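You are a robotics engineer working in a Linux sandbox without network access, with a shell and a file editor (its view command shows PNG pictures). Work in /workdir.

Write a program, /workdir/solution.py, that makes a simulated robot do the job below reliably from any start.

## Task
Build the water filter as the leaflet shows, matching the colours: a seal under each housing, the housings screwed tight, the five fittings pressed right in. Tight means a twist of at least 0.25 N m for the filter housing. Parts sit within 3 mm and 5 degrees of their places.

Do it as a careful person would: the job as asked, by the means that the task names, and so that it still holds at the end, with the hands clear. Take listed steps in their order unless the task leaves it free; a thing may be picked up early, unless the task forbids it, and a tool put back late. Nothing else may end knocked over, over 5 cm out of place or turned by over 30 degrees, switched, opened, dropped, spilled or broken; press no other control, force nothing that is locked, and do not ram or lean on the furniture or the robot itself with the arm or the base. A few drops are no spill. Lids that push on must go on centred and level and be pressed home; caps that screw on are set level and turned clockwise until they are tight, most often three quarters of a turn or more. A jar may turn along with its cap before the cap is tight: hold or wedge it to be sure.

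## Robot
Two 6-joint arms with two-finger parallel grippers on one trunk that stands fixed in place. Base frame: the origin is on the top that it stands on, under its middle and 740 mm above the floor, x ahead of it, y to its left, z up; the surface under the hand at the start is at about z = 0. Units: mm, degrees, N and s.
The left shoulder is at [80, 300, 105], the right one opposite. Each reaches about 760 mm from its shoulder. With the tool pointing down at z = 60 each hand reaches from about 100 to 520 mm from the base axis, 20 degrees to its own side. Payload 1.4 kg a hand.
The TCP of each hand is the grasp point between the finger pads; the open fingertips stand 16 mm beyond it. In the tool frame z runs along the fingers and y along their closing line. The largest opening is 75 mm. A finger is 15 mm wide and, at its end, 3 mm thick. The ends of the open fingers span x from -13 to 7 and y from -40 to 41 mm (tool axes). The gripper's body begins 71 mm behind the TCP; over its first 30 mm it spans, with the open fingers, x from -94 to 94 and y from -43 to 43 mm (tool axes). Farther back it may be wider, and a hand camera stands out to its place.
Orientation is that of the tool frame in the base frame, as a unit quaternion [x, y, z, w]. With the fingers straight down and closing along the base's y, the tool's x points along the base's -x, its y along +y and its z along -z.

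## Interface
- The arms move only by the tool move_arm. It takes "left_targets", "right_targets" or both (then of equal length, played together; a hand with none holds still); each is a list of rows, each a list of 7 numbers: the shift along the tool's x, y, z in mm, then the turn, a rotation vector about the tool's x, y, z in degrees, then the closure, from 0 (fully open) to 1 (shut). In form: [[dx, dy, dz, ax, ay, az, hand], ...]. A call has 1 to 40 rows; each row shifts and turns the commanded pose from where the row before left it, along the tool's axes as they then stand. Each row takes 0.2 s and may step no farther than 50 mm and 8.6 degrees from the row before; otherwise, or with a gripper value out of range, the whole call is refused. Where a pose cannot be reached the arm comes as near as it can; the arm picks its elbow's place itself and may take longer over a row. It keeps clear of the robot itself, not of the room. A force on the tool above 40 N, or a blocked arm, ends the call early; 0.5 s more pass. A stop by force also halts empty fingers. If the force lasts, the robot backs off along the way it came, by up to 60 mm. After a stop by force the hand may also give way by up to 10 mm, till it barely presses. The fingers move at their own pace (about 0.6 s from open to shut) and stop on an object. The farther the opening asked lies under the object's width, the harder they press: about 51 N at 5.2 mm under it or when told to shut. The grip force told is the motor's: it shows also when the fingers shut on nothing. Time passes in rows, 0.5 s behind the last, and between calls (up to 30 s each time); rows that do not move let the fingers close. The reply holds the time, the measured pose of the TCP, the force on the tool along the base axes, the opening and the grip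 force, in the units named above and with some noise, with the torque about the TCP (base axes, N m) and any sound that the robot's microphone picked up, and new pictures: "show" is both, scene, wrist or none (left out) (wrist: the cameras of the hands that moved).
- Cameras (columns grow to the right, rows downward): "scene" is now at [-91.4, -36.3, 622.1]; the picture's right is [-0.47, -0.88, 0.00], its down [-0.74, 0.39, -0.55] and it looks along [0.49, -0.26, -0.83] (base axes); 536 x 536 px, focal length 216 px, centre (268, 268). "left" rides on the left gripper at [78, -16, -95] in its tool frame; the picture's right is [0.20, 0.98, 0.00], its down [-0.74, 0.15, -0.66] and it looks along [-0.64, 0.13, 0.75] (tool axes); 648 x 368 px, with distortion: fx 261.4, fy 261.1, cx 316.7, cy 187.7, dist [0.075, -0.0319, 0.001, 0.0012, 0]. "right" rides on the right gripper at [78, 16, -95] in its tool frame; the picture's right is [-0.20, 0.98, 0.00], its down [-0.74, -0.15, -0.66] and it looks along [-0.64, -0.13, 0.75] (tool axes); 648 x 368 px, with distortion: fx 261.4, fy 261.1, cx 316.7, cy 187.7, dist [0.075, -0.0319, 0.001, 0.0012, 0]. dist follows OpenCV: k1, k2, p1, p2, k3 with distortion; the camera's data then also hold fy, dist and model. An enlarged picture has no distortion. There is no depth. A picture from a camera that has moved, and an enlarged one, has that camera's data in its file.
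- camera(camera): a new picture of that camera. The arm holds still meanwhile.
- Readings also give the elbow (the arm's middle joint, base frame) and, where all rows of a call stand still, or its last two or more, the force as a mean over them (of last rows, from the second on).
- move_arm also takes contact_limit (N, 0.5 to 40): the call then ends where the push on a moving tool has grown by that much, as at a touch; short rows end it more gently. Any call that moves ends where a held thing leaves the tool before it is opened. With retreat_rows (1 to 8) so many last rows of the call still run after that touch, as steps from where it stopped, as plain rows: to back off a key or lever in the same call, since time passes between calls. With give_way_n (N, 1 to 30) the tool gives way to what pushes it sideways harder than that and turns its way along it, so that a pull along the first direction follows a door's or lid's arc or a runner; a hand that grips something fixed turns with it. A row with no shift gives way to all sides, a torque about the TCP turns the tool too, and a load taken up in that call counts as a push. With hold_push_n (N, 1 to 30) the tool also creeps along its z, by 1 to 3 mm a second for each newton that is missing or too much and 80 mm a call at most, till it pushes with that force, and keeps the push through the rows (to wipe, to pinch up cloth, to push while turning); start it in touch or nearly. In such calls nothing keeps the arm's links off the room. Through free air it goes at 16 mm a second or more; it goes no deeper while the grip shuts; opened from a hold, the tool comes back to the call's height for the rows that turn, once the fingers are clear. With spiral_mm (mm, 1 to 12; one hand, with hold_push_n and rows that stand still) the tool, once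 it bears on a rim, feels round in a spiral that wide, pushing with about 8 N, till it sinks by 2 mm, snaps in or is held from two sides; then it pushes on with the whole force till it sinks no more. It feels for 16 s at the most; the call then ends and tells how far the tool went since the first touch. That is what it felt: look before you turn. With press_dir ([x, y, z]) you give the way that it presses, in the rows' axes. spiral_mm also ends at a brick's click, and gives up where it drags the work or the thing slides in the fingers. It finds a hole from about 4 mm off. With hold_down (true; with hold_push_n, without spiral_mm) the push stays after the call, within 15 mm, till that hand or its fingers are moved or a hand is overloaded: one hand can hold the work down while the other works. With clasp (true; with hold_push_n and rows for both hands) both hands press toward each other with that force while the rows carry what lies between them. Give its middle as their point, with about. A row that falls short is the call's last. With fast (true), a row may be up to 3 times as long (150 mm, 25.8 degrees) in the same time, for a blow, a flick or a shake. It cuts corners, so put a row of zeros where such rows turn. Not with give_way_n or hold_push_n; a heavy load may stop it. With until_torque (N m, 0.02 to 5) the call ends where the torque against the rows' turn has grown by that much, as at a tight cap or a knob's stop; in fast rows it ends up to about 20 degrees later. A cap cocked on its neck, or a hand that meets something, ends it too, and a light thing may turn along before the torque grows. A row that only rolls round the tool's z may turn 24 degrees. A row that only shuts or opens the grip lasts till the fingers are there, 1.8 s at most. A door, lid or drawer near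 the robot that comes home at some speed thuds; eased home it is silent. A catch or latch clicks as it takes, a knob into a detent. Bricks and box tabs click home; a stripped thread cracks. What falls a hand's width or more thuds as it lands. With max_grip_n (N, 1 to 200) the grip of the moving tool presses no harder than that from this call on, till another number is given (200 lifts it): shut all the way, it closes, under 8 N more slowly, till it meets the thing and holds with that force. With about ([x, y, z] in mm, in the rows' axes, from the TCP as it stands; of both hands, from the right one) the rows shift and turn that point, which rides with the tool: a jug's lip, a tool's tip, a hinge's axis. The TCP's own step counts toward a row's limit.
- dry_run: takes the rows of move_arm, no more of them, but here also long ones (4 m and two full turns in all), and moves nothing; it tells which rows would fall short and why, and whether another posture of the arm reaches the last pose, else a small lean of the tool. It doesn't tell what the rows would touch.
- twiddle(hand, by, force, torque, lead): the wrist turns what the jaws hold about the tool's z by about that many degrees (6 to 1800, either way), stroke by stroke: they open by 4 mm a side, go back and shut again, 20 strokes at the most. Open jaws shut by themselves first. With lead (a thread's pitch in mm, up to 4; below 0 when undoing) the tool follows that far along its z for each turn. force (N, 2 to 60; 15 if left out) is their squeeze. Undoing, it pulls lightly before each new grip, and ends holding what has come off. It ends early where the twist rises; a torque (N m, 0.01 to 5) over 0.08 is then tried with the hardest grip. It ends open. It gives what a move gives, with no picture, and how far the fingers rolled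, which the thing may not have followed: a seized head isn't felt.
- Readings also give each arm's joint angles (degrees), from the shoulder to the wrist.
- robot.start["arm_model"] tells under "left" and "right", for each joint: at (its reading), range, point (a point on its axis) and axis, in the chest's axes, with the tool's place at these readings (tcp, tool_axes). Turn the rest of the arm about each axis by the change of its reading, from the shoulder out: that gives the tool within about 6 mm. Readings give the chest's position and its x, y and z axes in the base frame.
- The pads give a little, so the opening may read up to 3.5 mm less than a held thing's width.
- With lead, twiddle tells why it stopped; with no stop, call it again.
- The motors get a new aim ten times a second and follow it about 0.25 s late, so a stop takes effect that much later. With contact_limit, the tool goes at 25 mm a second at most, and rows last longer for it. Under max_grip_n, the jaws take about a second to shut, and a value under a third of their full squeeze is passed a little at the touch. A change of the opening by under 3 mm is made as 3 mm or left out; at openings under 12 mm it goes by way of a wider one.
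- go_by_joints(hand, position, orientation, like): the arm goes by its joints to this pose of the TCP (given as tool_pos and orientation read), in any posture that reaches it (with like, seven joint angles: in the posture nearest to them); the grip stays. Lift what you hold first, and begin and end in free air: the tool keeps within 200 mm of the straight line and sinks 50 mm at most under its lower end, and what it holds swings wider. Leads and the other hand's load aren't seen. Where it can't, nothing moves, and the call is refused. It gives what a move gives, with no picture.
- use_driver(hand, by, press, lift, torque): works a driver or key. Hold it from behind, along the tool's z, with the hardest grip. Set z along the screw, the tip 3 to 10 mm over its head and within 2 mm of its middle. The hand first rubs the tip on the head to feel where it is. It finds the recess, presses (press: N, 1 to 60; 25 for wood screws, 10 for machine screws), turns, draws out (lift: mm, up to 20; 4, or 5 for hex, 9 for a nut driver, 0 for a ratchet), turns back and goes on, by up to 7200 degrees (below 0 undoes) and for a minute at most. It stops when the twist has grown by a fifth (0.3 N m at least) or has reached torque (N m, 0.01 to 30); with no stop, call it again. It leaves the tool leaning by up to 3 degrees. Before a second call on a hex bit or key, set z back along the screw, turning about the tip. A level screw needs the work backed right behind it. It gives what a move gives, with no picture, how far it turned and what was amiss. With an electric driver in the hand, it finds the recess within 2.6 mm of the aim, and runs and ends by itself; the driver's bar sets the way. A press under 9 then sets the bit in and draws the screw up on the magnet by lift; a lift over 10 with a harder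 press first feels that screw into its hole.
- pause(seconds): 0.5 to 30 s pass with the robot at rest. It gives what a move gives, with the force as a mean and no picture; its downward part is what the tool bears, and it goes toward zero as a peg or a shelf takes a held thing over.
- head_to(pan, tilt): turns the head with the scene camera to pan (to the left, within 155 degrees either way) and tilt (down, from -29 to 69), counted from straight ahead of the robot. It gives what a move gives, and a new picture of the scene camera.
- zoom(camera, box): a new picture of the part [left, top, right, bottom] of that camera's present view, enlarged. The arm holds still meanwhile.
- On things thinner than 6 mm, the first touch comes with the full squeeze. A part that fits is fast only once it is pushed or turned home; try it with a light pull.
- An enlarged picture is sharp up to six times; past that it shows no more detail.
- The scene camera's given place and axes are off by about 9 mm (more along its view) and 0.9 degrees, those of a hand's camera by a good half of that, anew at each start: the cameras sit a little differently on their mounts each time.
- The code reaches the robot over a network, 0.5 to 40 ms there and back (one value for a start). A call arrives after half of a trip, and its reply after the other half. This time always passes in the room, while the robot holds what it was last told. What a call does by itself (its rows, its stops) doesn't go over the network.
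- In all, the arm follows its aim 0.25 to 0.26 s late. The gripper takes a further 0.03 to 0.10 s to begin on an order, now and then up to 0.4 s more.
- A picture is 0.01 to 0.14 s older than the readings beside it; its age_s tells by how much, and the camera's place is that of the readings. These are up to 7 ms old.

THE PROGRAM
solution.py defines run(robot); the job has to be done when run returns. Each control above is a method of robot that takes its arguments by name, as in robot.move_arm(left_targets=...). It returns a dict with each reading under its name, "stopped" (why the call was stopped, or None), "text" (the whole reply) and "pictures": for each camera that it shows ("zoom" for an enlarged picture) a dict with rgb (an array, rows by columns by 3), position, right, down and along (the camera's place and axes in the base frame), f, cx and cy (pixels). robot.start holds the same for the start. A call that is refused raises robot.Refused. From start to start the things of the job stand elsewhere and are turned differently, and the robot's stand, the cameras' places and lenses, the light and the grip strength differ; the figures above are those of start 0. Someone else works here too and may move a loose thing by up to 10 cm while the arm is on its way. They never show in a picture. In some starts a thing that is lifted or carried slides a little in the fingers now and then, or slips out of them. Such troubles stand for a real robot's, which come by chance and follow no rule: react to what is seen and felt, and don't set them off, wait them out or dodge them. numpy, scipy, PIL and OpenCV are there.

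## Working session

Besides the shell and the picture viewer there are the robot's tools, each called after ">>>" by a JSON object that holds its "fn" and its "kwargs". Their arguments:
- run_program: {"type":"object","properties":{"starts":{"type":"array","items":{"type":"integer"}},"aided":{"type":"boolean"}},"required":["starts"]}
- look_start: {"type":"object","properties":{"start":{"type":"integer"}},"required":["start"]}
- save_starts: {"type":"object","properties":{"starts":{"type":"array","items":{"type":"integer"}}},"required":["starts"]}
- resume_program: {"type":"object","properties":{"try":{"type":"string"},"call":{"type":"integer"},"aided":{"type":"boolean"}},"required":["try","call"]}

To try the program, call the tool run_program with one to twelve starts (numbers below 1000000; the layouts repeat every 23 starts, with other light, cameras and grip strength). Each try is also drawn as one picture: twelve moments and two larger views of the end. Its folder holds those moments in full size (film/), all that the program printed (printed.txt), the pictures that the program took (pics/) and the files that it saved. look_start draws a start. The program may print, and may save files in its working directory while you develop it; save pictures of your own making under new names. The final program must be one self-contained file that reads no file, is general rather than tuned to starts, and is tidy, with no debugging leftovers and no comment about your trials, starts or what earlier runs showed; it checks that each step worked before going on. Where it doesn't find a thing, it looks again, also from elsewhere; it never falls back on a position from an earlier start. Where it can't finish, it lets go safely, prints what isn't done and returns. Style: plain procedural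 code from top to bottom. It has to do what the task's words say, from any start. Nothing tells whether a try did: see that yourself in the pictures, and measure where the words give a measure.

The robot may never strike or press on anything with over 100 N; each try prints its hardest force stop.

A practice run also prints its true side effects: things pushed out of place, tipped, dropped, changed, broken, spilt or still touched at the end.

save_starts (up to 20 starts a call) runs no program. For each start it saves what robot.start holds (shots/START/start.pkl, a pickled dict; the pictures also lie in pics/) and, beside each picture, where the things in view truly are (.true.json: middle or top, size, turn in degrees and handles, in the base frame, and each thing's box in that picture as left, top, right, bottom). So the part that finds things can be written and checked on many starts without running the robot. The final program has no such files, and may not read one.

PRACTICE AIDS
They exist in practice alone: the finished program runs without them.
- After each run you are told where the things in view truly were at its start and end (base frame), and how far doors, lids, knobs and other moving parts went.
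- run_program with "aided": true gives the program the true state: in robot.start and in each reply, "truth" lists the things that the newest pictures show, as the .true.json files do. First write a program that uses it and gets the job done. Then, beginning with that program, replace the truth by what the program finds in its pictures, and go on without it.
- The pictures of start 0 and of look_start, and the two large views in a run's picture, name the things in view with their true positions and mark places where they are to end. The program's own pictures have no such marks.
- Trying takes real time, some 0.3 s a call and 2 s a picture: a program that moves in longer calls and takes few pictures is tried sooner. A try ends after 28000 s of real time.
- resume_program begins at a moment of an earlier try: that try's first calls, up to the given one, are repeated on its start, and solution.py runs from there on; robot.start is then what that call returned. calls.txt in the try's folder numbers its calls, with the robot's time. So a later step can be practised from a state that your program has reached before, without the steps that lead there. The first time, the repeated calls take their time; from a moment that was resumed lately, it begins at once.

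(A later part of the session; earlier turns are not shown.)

View /tmp/a.png

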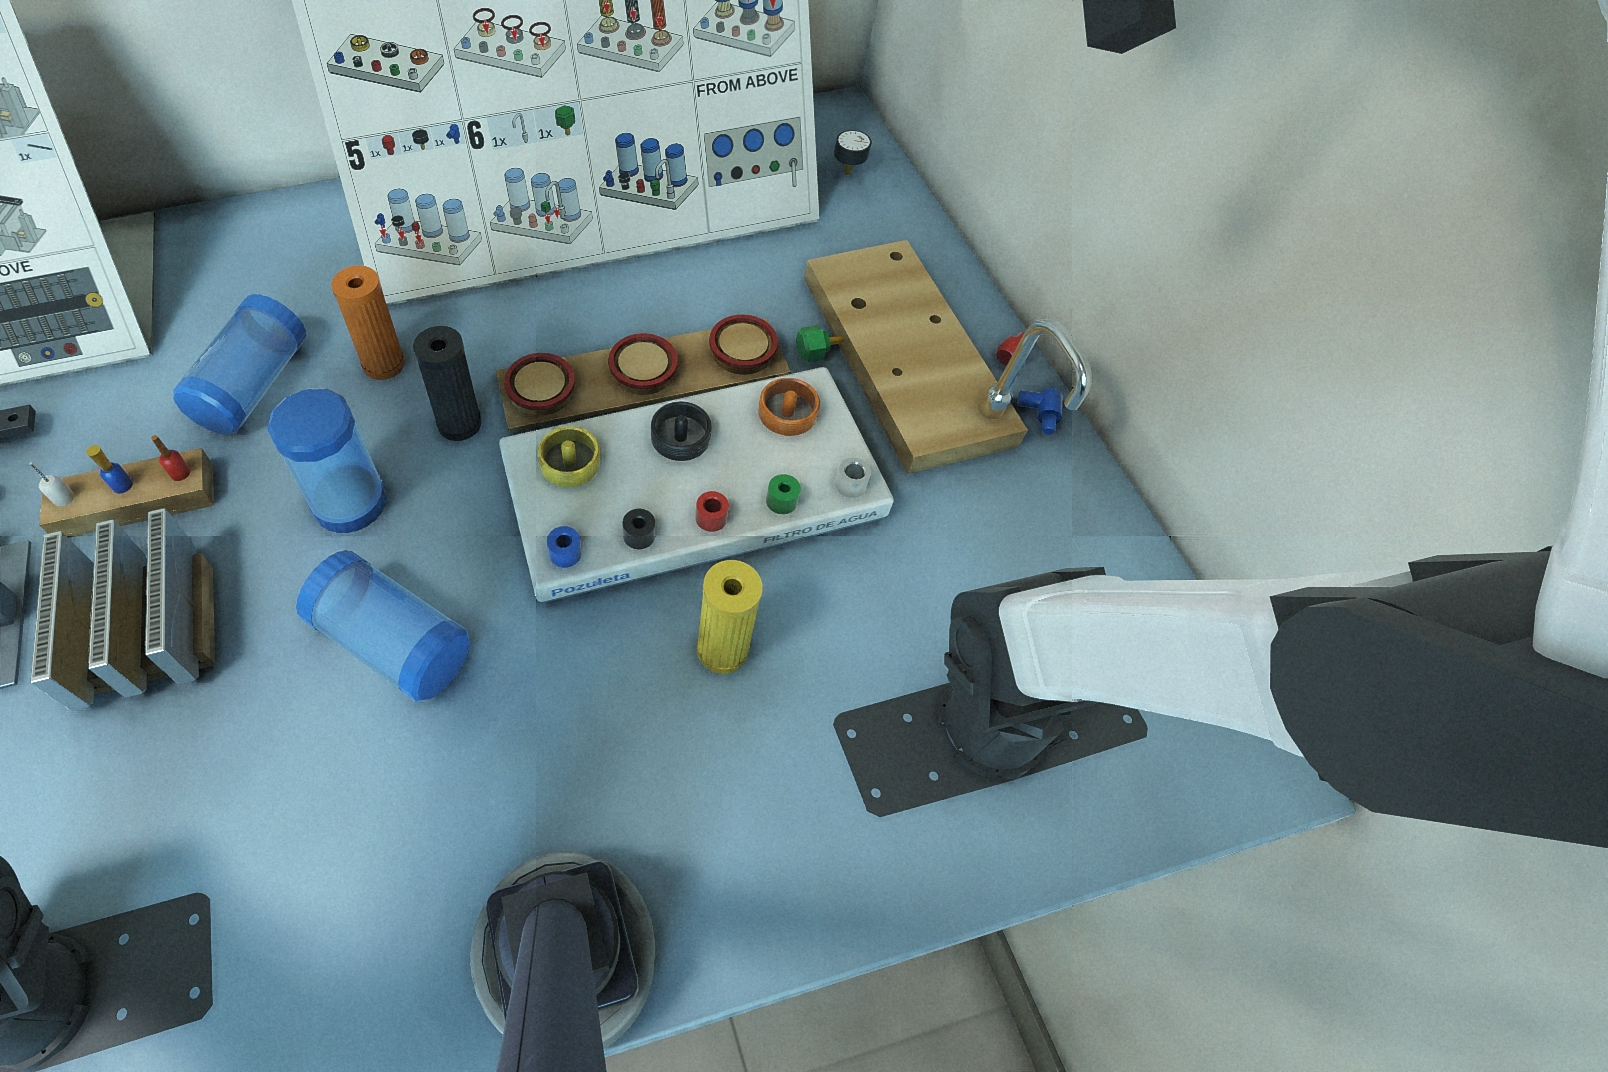

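```bash
cd /workdir && for r in 016 017 018 019 020 021 022 023; do echo "=== $r"; cut -c1-170 runs/${r}_start1/printed.txt | head -70; done | head -330
```

```text
=== 016
PLAN 9.666720333502774 right 0
[ 424.86 -117.83   15.43] 0.5578481209884337
  app 54 [-2.67  2.09 -1.53] [ 0.41  0.29 -0.15  0.43 -0.08 -0.15] [3.5 0.9 0. ]
  app 55 [ 1.53 -2.17 -1.98] [-0.38  0.2   0.15 -0.31  0.11  0.13] [2.6 1.3 0.5]
  app 56 [-0.01 -0.3   0.23] [-0.17  0.26 -0.42  0.45  0.35 -0.14] [ 0.5  0.  -1.5]
TOUCH [-0.86  2.07 -0.9 ] [3.3 0.8 1.8]
GRIP 0.0 39.0 [-1.44  2.89  3.67] [2.2 0.9 1.3]
LIFT None 0.0 38.9
  held 63 0.06 [-7.12  1.29  1.55  4.07 -2.91 18.79]
Traceback (most recent call last):
  File "solution.py", line 1282, in run
    c,h,g,s0,s1=plan(t,seat);arm=now.arms[h];G=GRASPS['seal'][0][g];print('PLAN',c,h,g)
    ^^^^^^^^^^^
ValueError: not enough values to unpack (expected 5, got 1)
=== 017
PLAN 9.654533941541235 right 0
[ 424.63 -117.73   15.45] 0.5495376432740506
  app 54 [-2.83  2.   -2.91] [ 0.33  0.46 -0.08  0.31  0.08 -0.42] [3.3 2.  0.5]
  app 55 [-0.01 -1.76 -2.92] [-0.25  0.34  0.14 -0.03  0.1   0.2 ] [ 2.1  1.1 -1.6]
  app 56 [ 2.96 -0.54  1.22] [-0.26  0.02 -0.26 -0.32  0.14 -0.25] [-0.3  0.  -1.5]
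TOUCH [-0.54  1.17 -1.65] [5.  0.3 8.6]
GRIP 5 5.0 3.9 [-2.33  1.19 -1.73] [ 0.8 -1.   5.1]
LIFT None 5.0 4.2
[ 423.13 -117.55   15.42] 0.5841630474034278
  app 68 [-1.09  0.49  1.96] [ 0.25 -0.42  0.15  0.1  -0.37  0.08] [-1.1 -0.4  0.4]
  app 69 [ 1.65 -0.11  1.62] [-0.04 -0.38  0.24 -0.47 -0.08  0.44] [-3.4 -1.5 -0.4]
  app 70 [-0.34 -0.94  2.12] [-0.1  -0.13 -0.29  0.56 -0.    0.05] [-3.4 -0.5 -0.1]
TOUCH [ 5.84 -1.3   6.7 ] [ 1.3  1.2 11.2]
GRIP 4 3.8 0.3 [11.68  0.48  6.58] [0.  1.1 8.3]
LIFT None 3.6 0.0
[ 432.26 -115.7    15.87] 0.3539705754316974
  app 82 [-1.23  2.73  0.61] [ 0.12 -0.58  0.96 -0.86  0.71  0.04] [-3.  -2.1 -0.5]
  app 83 [-1.   -2.   -0.04] [-0.16 -0.26  0.44 -0.05 -0.09 -0.33] [-4.7 -1.  -1.2]
  app 84 [ 0.01 -0.35 -0.07] [-0.01  0.15 -0.25  0.23 -0.09 -0.19] [-4.3 -2.8 -1.1]
TOUCH [-0.37  0.62 -3.78] [ 3.3 -0.5  7. ]
GRIP 3 3.6 0.3 [-2.25  0.24 -3.85] [1.5 0.2 6.6]
LIFT None 3.6 0.1
[ 433.09 -116.54   15.89] 0.195480399411317
  app 96 [-0.13 -2.42 -2.6 ] [ 0.12  0.04  0.36 -0.16 -1.07  0.03] [-0.1 -0.5  0.9]
  app 97 [-0.73  1.86  1.45] [ 0.18  0.08 -0.43  0.38  0.22 -0.05] [-2.9 -1.1 -0.9]
  app 98 [-0.03 -1.28 -1.54] [-0.17  0.12  0.17 -0.08  0.05 -0.12] [3.6 0.8 1.5]
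TOUCH [ 0.03 -1.2  -1.74] [5.9 1.8 8.4]
GRIP 1.5 1.0 0.1 [-2.37 -2.78 -1.89] [2.5 0.9 7.3]
LIFT None 1.0 0.0
[ 428.94 -115.95   15.98] 0.11416951936324557
  app 110 [-0.34  0.08 -4.47] [ 0.03  0.69 -0.13  0.06 -0.01  0.25] [ 1.8  0.3 -1.5]
  app 111 [-0.18 -0.39 -3.76] [-0.02  0.41  0.16 -0.26 -0.06 -0.21] [ 1.1  0.4 -0.9]
  app 112 [ 0.6  -1.01 -1.06] [-0.13  0.33 -0.33  0.29 -0.06  0.26] [-0.3  0.  -2. ]
TOUCH [ 1.08 -0.21 -1.56] [4.2 1.6 9.4]
GRIP 0 0.0 38.7 [-2.38 -0.69 -1.6 ] [ 1.4  0.5 10. ]
LIFT None 0.0 39.1
=== 018
PLAN 8.472352129651732 right 9
[ 425.03 -119.7    15.34] 0.5889205725124523
  app 54 [-0.7  -0.04 -3.78] [-0.05  0.35  0.3  -0.24  0.23 -0.18] [3.5 1.7 0.7]
TOUCH [-3.16 -1.6  -2.34] [ 1.6 -0.4  6.8]
GRIP 4.8 5.4 [-5.03 -1.48 -2.41] [-1.3 -1.4  6.5]
  held 59 0.73 [ 2.4   1.29  1.39  4.15 -2.61  0.67]
  held 61 0.82 [ 0.04  0.13  0.82  0.09 -0.38  0.69]
  base 61 0.60 [ 0.11 -0.35 -0.13 -0.6  -0.02  0.05]
  OFF [-0.95  0.55 34.9 ] [-0.08 -0.05 -1.09]
  pin 62 [ 0.14 -1.25 -0.17] [-0.06 -0.05  0.05 -0.02 -0.34  0.19] [-1.  1.  1. -1. -1.  1.]
  pin 63 [-0.1   0.47 -1.02] [ 0.06  0.48 -0.26  0.22  0.17 -0.39] [-1.  1.  1. -1. -1.  1.]
  pin 64 [-1.03 -0.35 -1.92] [-0.03 -0.32  0.78 -0.65 -0.04  0.21] [-1.  1.  1. -1. -1.  1.]
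  pin 65 [ 0.76 -0.57  0.72] [-0.01  0.03 -0.23  0.15 -0.17 -0.15] [-1.  1.  1. -1. -1.  1.]
  held 66 0.80 [-0.2   0.04  0.26 -0.   -0.   -0.31]
  base 66 0.58 [ 0.14  0.05 -0.46 -0.5  -0.02  0.08]
  OFF [-0.15 -0.56 20.77] [-0.2   0.1   0.38]
  low 67 15 [-0.33 -0.3  16.07] [ 0.01  0.16 -0.  ] [0.4 1.2 1.7] None
  low 68 11 [-0.21 -0.27 11.8 ] [ 0.08  0.26 -0.09] [ 0.2 -0.3  0.8] None
  low 69 8 [-0.02 -0.92  8.98] [ 0.03  0.16 -0.1 ] [-0.5  0.8  1.6] None
  base 73 0.59 [-0.58 -0.37  0.15 -0.39  0.14  0.05]
  SEATED 73 0.44946739531803537 [-2.27  0.5  -1.96] [ 0.57  0.19 -0.06]
== checkpoint 73 seal cpu 1
PLAN orange 0.025 right lean -50.0 [38.3   0.   32.14]
  seen 76 0.2813849742359895 [-0.46  1.53 -0.11] [510.36 -80.34  46.78]
  app 77 [-0.49  1.15  0.86] [ 0.14 -0.1  -0.03  0.03  0.05 -0.12] [ 1.2 -0.3  1.7]
  app 78 [-2.35  1.65 -0.84] [ 0.35 -0.11  0.24  0.07 -0.18  0.01] [0. 0. 1.]
  app 79 [1.66 0.95 3.07] [-0.11 -0.06 -0.44  0.14  0.37 -0.  ] [0.5 1.5 1.7]
  app 80 [ 0.11 -0.91 -0.27] [-0.15 -0.04  0.14 -0.12  0.12  0.1 ] [-0.1  1.1  1.5]
  grip 81 34.8 36
  held 83 0.53 [ 2.06 -0.07  1.5  -2.84 -0.79 -2.41]
== checkpoint 83 cart held cpu 2
  held 85 0.48 [ 0.01 -0.05  0.06 -4.31  0.38 -3.54]
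  base 85 0.28 [ 0.67  0.93 -0.31  0.09  0.13  0.11]
  OFF [-2.01 -0.41 33.73] [-0.08  0.9   5.75]
  pin 86 [-1.35  0.66 -3.52] [ 0.09  0.27  0.44 -0.37  0.3   0.17] [ 1.  1.  1. -1. -1.  1.]
  pin 87 [-0.41  0.73 -1.42] [ 0.11  0.15  0.14 -0.13  0.1   0.18] [ 1.  1.  1. -1. -1.  1.]
  pin 88 [ 0.1  -1.23  0.77] [-0.32 -0.07 -0.16  0.11  0.12 -0.38] [ 1.  1.  1. -1. -1.  1.]
  pin 89 [-1.13 -0.63  0.48] [-0.07 -0.14 -0.02  0.22  0.16 -0.22] [ 1.  1.  1. -1. -1.  1.]
  held 90 0.50 [-0.05 -0.07  0.04  4.62  0.29  4.13]
  base 90 0.36 [ 0.4   0.87  0.02 -0.18  0.01  0.11]
  OFF [-0.5  -1.09 28.49] [-0.01  0.42 -6.17]
  pin 91 [0.18 0.89 0.78] [ 0.16 -0.05 -0.11 -0.01 -0.05 -0.17] [ 1.  1.  1. -1. -1.  1.]
  pin 92 [ 0.06  1.18 -0.51] [ 0.2   0.32 -0.18  0.28 -0.02  0.7 ] [ 1.  1.  1. -1. -1.  1.]
  pin 93 [ 0.55 -1.03 -0.02] [-0.13 -0.09  0.15 -0.36 -0.15 -0.64] [ 1.  1.  1. -1. -1.  1.]
  pin 94 [-0.83 -0.39 -0.22] [-0.21 -0.06 -0.04  0.18  0.36  0.04] [ 1.  1.  1. -1. -1.  1.]
  held 95 0.50 [-0.01 -0.03 -0.04  0.57  0.22  0.56]
  base 95 0.40 [ 0.14  0.58 -0.09 -0.26 -0.12  0.22]
  OFF [-1.28 -1.74 27.86] [ 0.31  0.47 -1.26]
  low 96 20 [-0.1  -0.22 17.95] [-0.17 -0.4   0.28] [0.4 0.7 0.9] None
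  low 97 14 [-0.28 -0.42 13.95] [-0.15 -0.34  0.22] [0.1 0.8 0. ] None
  low 98 8 [-0.35 -0.55  9.05] [-0.26 -0.34  0.22] [-0.7  0.   0.8] None
  low 99 3 [-0.22 -0.69  2.75] [-0.24 -0.38  0.18] [-0.7 -0.1  0.8] None
  low 100 -2 [-0.06 -0.63 -0.45] [-0.02 -0.4   0.28] [-0.3 -0.3  2.8] None
  low 101 -8 [ 1.4   0.39 -0.78] [ 0.18 -0.85  0.17] [-1.2  0.3  5.5] None
  base 105 0.26 [ 1.09  0.71 -0.17  0.02  0.01  0.11]
  SEATED 105 0.5195305533076817 [ 0.09  0.12 -0.54] [-1.35  0.99 -8.45]
== checkpoint 105 cart cpu 3
=== 019
[0. 0. 1.] [240.79 184.57  52.15] (np.float64(0.08272494055568286), 'right', np.int64(4))
[-0.98  0.19 -0.01] [282.67  67.51  27.7 ] (np.float64(0.557392633229804), 'right', np.int64(37))
[-0.13 -0.99 -0.  ] [451.29 115.24  28.5 ] (np.float64(0.17947093773293576), 'right', np.int64(27))
PLAN housing 0.08272494055568286 right lean -59.999999999999986 [43.3  0.  25. ]
Traceback (most recent call last):
  File "solution.py", line 1280, in run
    h,s1=fetch(t,seat,25);checkpoint('housing held')
         ~~~~~^^^^^^^^^^^
  File "solution.py", line 1244, in fetch
    assert travel(h,inverse(h,backed_off(thing.pose@s0@G))[0])
           ~~~~~~^^^^^^^^^^^^^^^^^^^^^^^^^^^^^^^^^^^^^^^^^^^^^
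AssertionError
=== 020
[0. 0. 1.] [240.79 184.57  52.15] (np.float64(0.08272494055568286), 'right', np.int64(4))
[-0.98  0.19 -0.01] [282.67  67.51  27.7 ] (np.float64(0.557392633229804), 'right', np.int64(37))
[-0.13 -0.99 -0.  ] [451.29 115.24  28.5 ] (np.float64(0.17947093773293576), 'right', np.int64(27))
PLAN housing 0.08272494055568286 right lean -59.999999999999986 [43.3  0.  25. ]
  seen 108 0.4745132670870127 [-2.19 -0.09  0.51] [238.6  184.48  52.67]
  app 109 [ 0.48  0.43 -2.72] [-0.    0.54 -0.52  0.6  -0.19  0.29] [ 0.4  3.3 -0.6]
  app 110 [ 0.28 -1.98 -0.83] [ 0.01 -0.13  0.1   0.45 -0.32  0.03] [-0.7 -1.9  0.7]
  app 111 [ 0.09 -0.46  0.12] [ 0.02 -0.06 -0.01  0.18 -0.13  0.03] [-1.7 -2.9  0. ]
  grip 112 54.7 56
  held 114 0.77 [-0.53 -0.45  0.66  2.64 -0.87  1.1 ]
== checkpoint 114 housing held cpu 1
  held 116 0.70 [ 0.12  0.24  0.02 -5.03  0.6  -2.74]
  base 116 0.00 [-0.  0. -0.  0.  0.  0.]
  OFF [ -1.78  -1.34 106.47] [-0.47  1.19  6.06]
  pin 117 [-2.08 -0.2  -3.36] [0.26 0.13 0.38 0.25 0.01 0.11] [-1. -1.  1. -1.  1. -1.]
  pin 118 [-0.26  0.04 -0.  ] [ 0.02  0.18 -0.21  0.33 -0.01  0.2 ] [-1. -1.  1. -1.  1. -1.]
  held 119 0.73 [ -0.02   0.24  -0.03 -12.32  -0.13  -7.12]
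  base 119 0.00 [-0.  0. -0.  0.  0.  0.]
  OFF [ -0.01  -0.19 103.03] [-0.15 -0.03 14.22]
  low 120 85 [ 0.8   2.18 82.67] [-0.01  0.32  0.36] [-0.4 -3.9 -2. ] None
  low 121 50 [ 0.52  2.12 48.07] [-0.06  0.36  0.18] [ 0.4 -0.2  0.8] None
  low 122 22 [ 0.09  2.22 20.09] [0.1  0.36 0.14] [0.7 0.5 0.4] None
  low 123 16 [ 1.09  3.74 15.89] [0.15 0.1  0.05] [-0.5  0.4  2.3] None
  low 124 12 [ 3.41  4.07 16.3 ] [ 0.68 -0.78  0.13] [0.6 2.  1.5] None
  low 125 8 [ 5.27  5.13 16.28] [ 1.13 -1.45  0.01] [-1.1 -0.2  3.5] None
  low 126 4 [ 7.15  4.09 15.72] [ 0.08 -2.22  0.03] [-1.7 -0.1  6.1] None
  low 127 0 [ 9.03  3.6  15.42] [-0.15 -2.97  0.18] [-1.7  1.2  7.6] None
== checkpoint 128 housing down cpu 2
  base 131 0.00 [ 0.  0. -0.  0.  0.  0.]
  SEATED 131 0.6155229952593929 [-0.47  0.54 10.79] [-0.76  0.49 -3.98]
== checkpoint 131 housing cpu 2
=== 021
[  17.3    10.73   -0.36   79.63   -0.   -105.  ] 1.8125772190025131
  app 135 [ 2.4   1.18 -1.44] [-0.01  0.49 -0.29 -0.28  0.15 -0.05] [2.9 0.6 1.5]
  app 136 [-0.12 -0.83 -0.41] [ 0.03  0.2  -0.1   0.22 -0.32 -0.03] [ 0.4  0.6 -0.4]
== checkpoint 136 above cpu 1
GRIP 0.0
0 0 139 lag 0.36 [ 365.29 -247.03  133.8 ] [1.  0.8 0.9] [-0.05  0.05  0.03] None
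0 1 140 lag 0.34 [ 346.08 -241.91  137.73] [-0.6 -0.5 -0.2] [ 0.02 -0.02  0.06] None
0 2 141 lag 0.95 [ 334.39 -233.91  138.1 ] [-0.2 -2.  -0.6] [ 0.01 -0.02  0.02] None
0 3 142 lag 3.08 [ 332.13 -235.45  138.79] [  1.3 -10.2  -0.6] [ 0.08 -0.06  0.11] None
0 4 143 lag 4.27 [ 329.51 -236.84  139.49] [  2.2 -14.7   2.8] [ 0.1  -0.03  0.09] None
STOP 146 None ar as the arm can: row 8 (row 8: joint 4 at its end (1 is at the shoulder); short by 4.0 mm and 0.0 degrees)
right joints allow a turn about the tool's z of: [70.0, -170.0]
chest position: [0.1, 0.0, 105.1]
chest axes: [[1.0, 0.0, 0.0], [0.0, 1.0, 0.0], [0.0, 0.0, 1.0]]
head pan, tilt: [-15.0, 56.0]
=== 022
[[  28.41   -2.6    13.96   78.64   -0.   -111.59]
 [  28.94    2.32    9.05   78.63   -0.    -81.06]
 [  27.19    6.9     4.09   79.01   -0.    -52.81]
 [  23.95   10.1     0.39   79.51   -0.    -26.05]
 [  19.98   11.25   -0.98   79.73   -0.     -0.02]
 [  16.02   10.1     0.39   79.51   -0.     26.02]
 [  12.77    6.9     4.08   79.01   -0.     52.77]
 [  11.03    2.32    9.05   78.63   -0.     81.03]
 [  11.56   -2.59   13.95   78.64   -0.    111.56]]
  app 134 [ 2.5   0.21 -0.73] [-0.11  0.56 -0.35 -0.09 -0.19 -0.34] [2.7 2.3 0.4]
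  app 135 [ 1.5   0.46 -0.05] [-0.05 -0.02  0.06 -0.5   0.02  0.36] [2.4 1.  0.9]
== checkpoint 135 above cpu 1
GRIP 55.0
0 1 138 lag 0.34 [ 321.65 -205.08  138.15] [-3.  -3.9 -1.3] [ 0.23 -0.51  0.09] None
0 7 139 lag 0.82 [ 321.9  -204.98  137.86] [-3.4 -1.6  1.2] [ 0.04 -0.15  0.1 ] None
0 13 140 lag 1.11 [ 321.54 -204.78  138.12] [-1.9 -1.6  0.9] [0.04 0.22 0.1 ] None
0 19 141 lag 0.76 [ 321.6  -204.58  137.95] [-3.6  0.  -0.2] [-0.13 -0.12  0.1 ] None
0 25 142 lag 1.00 [ 322.03 -204.15  137.19] [2.  1.4 5.3] [-0.02 -0.02  0.12] None
0 31 143 lag 1.22 [ 322.33 -204.12  137.12] [2.5 0.  3.7] [ 0.07 -0.24  0.07] None
0 37 144 lag 0.91 [ 322.32 -204.    137.16] [3.  1.6 6.9] [-0.03  0.22  0.07] None
0 43 145 lag 0.45 [ 322.93 -204.42  137.07] [ 2.7 -0.8  4. ] [0.11 0.2  0.07] None
GRIP 55.2
1 1 151 lag 0.97 [ 323.14 -206.78  139.48] [-3.4 -3.5  1.8] [ 0.16 -0.26  0.05] None
1 7 152 lag 0.76 [ 321.57 -206.83  139.05] [-4.4 -1.3  1.7] [ 0.   -0.31  0.11] None
1 13 153 lag 0.66 [ 320.74 -206.66  139.05] [-5.8 -2.   0.2] [-0.24 -0.55  0.12] None
1 19 154 lag 0.82 [ 319.79 -205.38  138.78] [-5.7 -1.6  0.3] [-0.27 -0.32  0.05] None
1 25 155 lag 0.99 [ 319.72 -204.26  138.61] [2.7 0.3 4.5] [0.21 0.   0.06] None
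1 31 156 lag 1.09 [ 321.15 -203.61  138.42] [1.6 1.  4.6] [ 0.08 -0.05  0.1 ] None
1 37 157 lag 0.74 [ 322.12 -203.    138.24] [3.6 3.3 5.9] [-0.31  0.53  0.11] None
1 43 158 lag 0.69 [ 323.66 -202.83  138.14] [ 2.7 -0.1  6.1] [0.01 0.36 0.03] None
GRIP 54.5
2 1 164 lag 1.36 [ 323.26 -207.86  138.49] [-1.6 -4.   1.2] [0.17 0.23 0.09] None
2 7 165 lag 0.84 [ 322.26 -207.43  138.45] [-5.1 -2.5  0.3] [ 0.04 -0.24  0.1 ] None
2 13 166 lag 0.69 [ 320.83 -207.16  138.36] [-4.2 -0.8  0.9] [-0.3  -0.26  0.09] None
2 19 167 lag 0.82 [ 319.79 -205.68  138.09] [-3.5 -1.3  1.5] [-0.04  0.21  0.08] None
2 25 168 lag 1.30 [ 319.92 -204.15  137.91] [2.  1.2 4.5] [0.05 0.07 0.08] None
2 31 169 lag 1.02 [ 321.   -202.96  137.66] [2.4 2.  3. ] [-0.08  0.09  0.12] None
2 37 170 lag 1.06 [ 322.68 -202.04  137.48] [0.9 2.2 3.2] [ 0.2  -0.3   0.05] None
2 43 171 lag 1.47 [ 324.6  -202.26  137.47] [0.8 0.  4.3] [0.2  0.01 0.05] None
GRIP 55.2
3 1 177 lag 1.14 [ 323.85 -206.87  138.86] [-3.1 -2.4  0.5] [ 0.16 -0.22  0.12] None
3 7 178 lag 1.86 [ 322.73 -206.61  138.46] [-2.8 -1.1  1.9] [-0.09  0.28  0.13] None
3 13 179 lag 0.80 [ 321.84 -206.06  138.22] [-4.6 -1.   0.5] [-0.18 -0.3   0.13] None
3 19 180 lag 0.90 [ 321.8  -205.28  137.95] [-5.6 -0.5  0.8] [-0.38 -0.22  0.11] None
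3 25 181 lag 1.10 [ 321.94 -204.55  137.78] [4.1 0.2 4.8] [-0.06  0.26  0.12] None
3 31 182 lag 1.76 [ 322.62 -204.51  137.72] [1.3 0.7 4.7] [ 0.19 -0.31  0.08] None
3 37 183 lag 1.10 [ 323.51 -204.09  137.53] [3.  2.5 5.2] [-0.13  0.23  0.13] None
3 43 184 lag 0.49 [ 324.39 -203.68  137.13] [3.9 0.6 5.4] [-0.04  0.72  0.08] None
GRIP 55.2
4 1 190 lag 1.59 [ 324.74 -208.81  139.03] [-1.1 -3.5 -0.4] [ 0.15 -0.17  0.06] None
4 7 191 lag 0.88 [ 322.95 -208.86  138.5 ] [-6.  -2.2  0.1] [-0.09 -0.66  0.09] None
4 13 192 lag 1.04 [ 321.11 -207.86  138.35] [-5.1 -0.9  2.1] [-0.2  -0.26  0.1 ] None
4 19 193 lag 1.73 [ 320.3  -206.07  138.2 ] [-6.  -0.7 -0.4] [-0.3  -0.33  0.22] None
4 25 194 lag 9.15 [ 320.5  -205.63  137.93] [2.3 2.2 5. ] [-0.03  0.09  1.44] None
=== 023
PLAN bung 4.26448928264684 right lean 49.999999999999986 [-19.15   0.    26.07]
  seen 108 0.5434106669137698 [-2.23  1.01 -0.06] [512.38  -9.76   9.99]
  app 109 [-0.29  1.23  3.2 ] [ 0.18 -0.06 -0.55  0.51 -0.26  0.45] [-3.  -3.9 -1.9]
  app 110 [ 0.9  -2.06  3.5 ] [ 0.05 -0.47  0.38 -0.09 -1.01  0.31] [0.3 0.5 1.2]
  app 111 [0.53 1.39 1.25] [ 0.05 -0.2   0.12 -0.37  0.08  0.02] [-4.5 -3.9 -0.7]
  app 112 [-0.54  1.02  0.48] [ 0.02 -0.04 -0.14  0.12  0.36 -0.07] [-4.6 -5.2 -0.6]
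  grip 113 19.9 20.5
  held 115 0.33 [ 0.53  1.08  0.48  0.19 -0.14 -0.12]
== checkpoint 115 held cpu 1
  held 117 0.57 [ 0.45 -1.2   0.3  -2.16  0.09  1.74]
  base 117 0.67 [ 0.57 -0.09  0.18 -0.39 -0.07 -0.08]
  OFF [ 1.22 -0.37 26.41] [ 0.04  0.55 -2.58]
  pin 118 [-1.05  0.69 -0.4 ] [ 0.32  0.16  0.    0.06 -0.01  0.07] [ 1.  1.  1. -1.  1. -1.]
  pin 119 [-0.52  0.44  0.37] [ 0.03  0.3  -0.47  0.58  0.22  0.06] [ 1.  1.  1. -1.  1. -1.]
  pin 120 [-0.11 -0.2  -0.91] [ 0.09 -0.07  0.36 -0.43 -0.12 -0.02] [ 1.  1.  1. -1.  1. -1.]
  held 121 0.60 [-0.23  0.25  0.16  0.7   0.21 -0.58]
  base 121 0.68 [-0.09 -0.32  0.35 -0.38  0.02  0.01]
  OFF [-0.58  0.64 18.69] [-0.09  0.3   0.97]
  pin 122 [ 0.58 -1.01  0.31] [-0.2  -0.35  0.25 -0.18  0.01 -0.28] [ 1.  1.  1. -1.  1. -1.]
  pin 123 [-0.66  0.73  0.58] [ 0.08 -0.06 -0.25  0.25  0.22  0.05] [ 1.  1.  1. -1.  1. -1.]
  pin 124 [-0.57 -0.14  0.04] [ 0.1   0.31 -0.25  0.44  0.06  0.37] [ 1.  1.  1. -1.  1. -1.]
  pin 125 [ 0.23  0.39 -1.86] [ 0.05  0.31  0.21 -0.51 -0.17  0.04] [ 1.  1.  1. -1.  1. -1.]
  held 126 0.60 [ 0.04  0.14  0.11  1.38  0.12 -1.16]
  base 126 0.68 [ 0.18 -0.23  0.48 -0.46 -0.05  0.07]
  OFF [ 0.08 -0.74 17.92] [-0.18  0.31  1.83]
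== checkpoint 126 over cpu 1
  low 127 16 [-0.55 -1.13 17.2 ] [-0.18 -0.19 -0.15] [-0.3 -2.8  0.2] None
  low 128 13 [ 0.27 -0.92 15.19] [-0.37 -0.13 -0.52] [ 0.1 -0.5  2.3] None
  low 129 10 [ 0.39 -0.34 12.83] [ 0.32 -0.02  0.23] [-0.8 -0.7  3.7] None
  low 130 7 [-0.25 -0.2  11.92] [ 0.06  0.57 -0.02] [-0.2 -0.3  3.9] None
  low 131 4 [-0.35  0.12 11.41] [0.49 0.98 0.94] [-1.   0.8  4.1] None
  push 133 3 [-0.53 -0.11  6.76] [0.42 0.77 0.55] [-5.   0.9  8.2] None 
  push 134 6 [ 0.18 -0.05  4.97] [0.12 0.32 0.23] [-4.7  1.5 10.3] None 
  push 135 10 [ 0.42 -0.    3.64] [0.   0.18 0.16] [-4.3  1.4 15. ] None 
  push 136 15 [0.65 0.17 2.51] [0.25 0.01 0.11] [-4.8  1.5 17.4] None 
  push 137 20 [ 2.64  0.09 -1.05] [ 0.1  -0.88 -0.16] [-2.1  1.9 20.8] None 
  push 138 26 [ 2.98  0.44 -3.28] [ 0.23 -1.   -0.19] [-3.1  1.  26.8] None heard: snap
  base 143 0.66 [ 0.24  0.02  0.78 -0.26 -0.05  0.06]
  SEATED 143 0.697226645136764 [-1.43 -1.49  1.78] [-1.16  2.    0.63]
== checkpoint 143 bung cpu 2
no plan elbow
```

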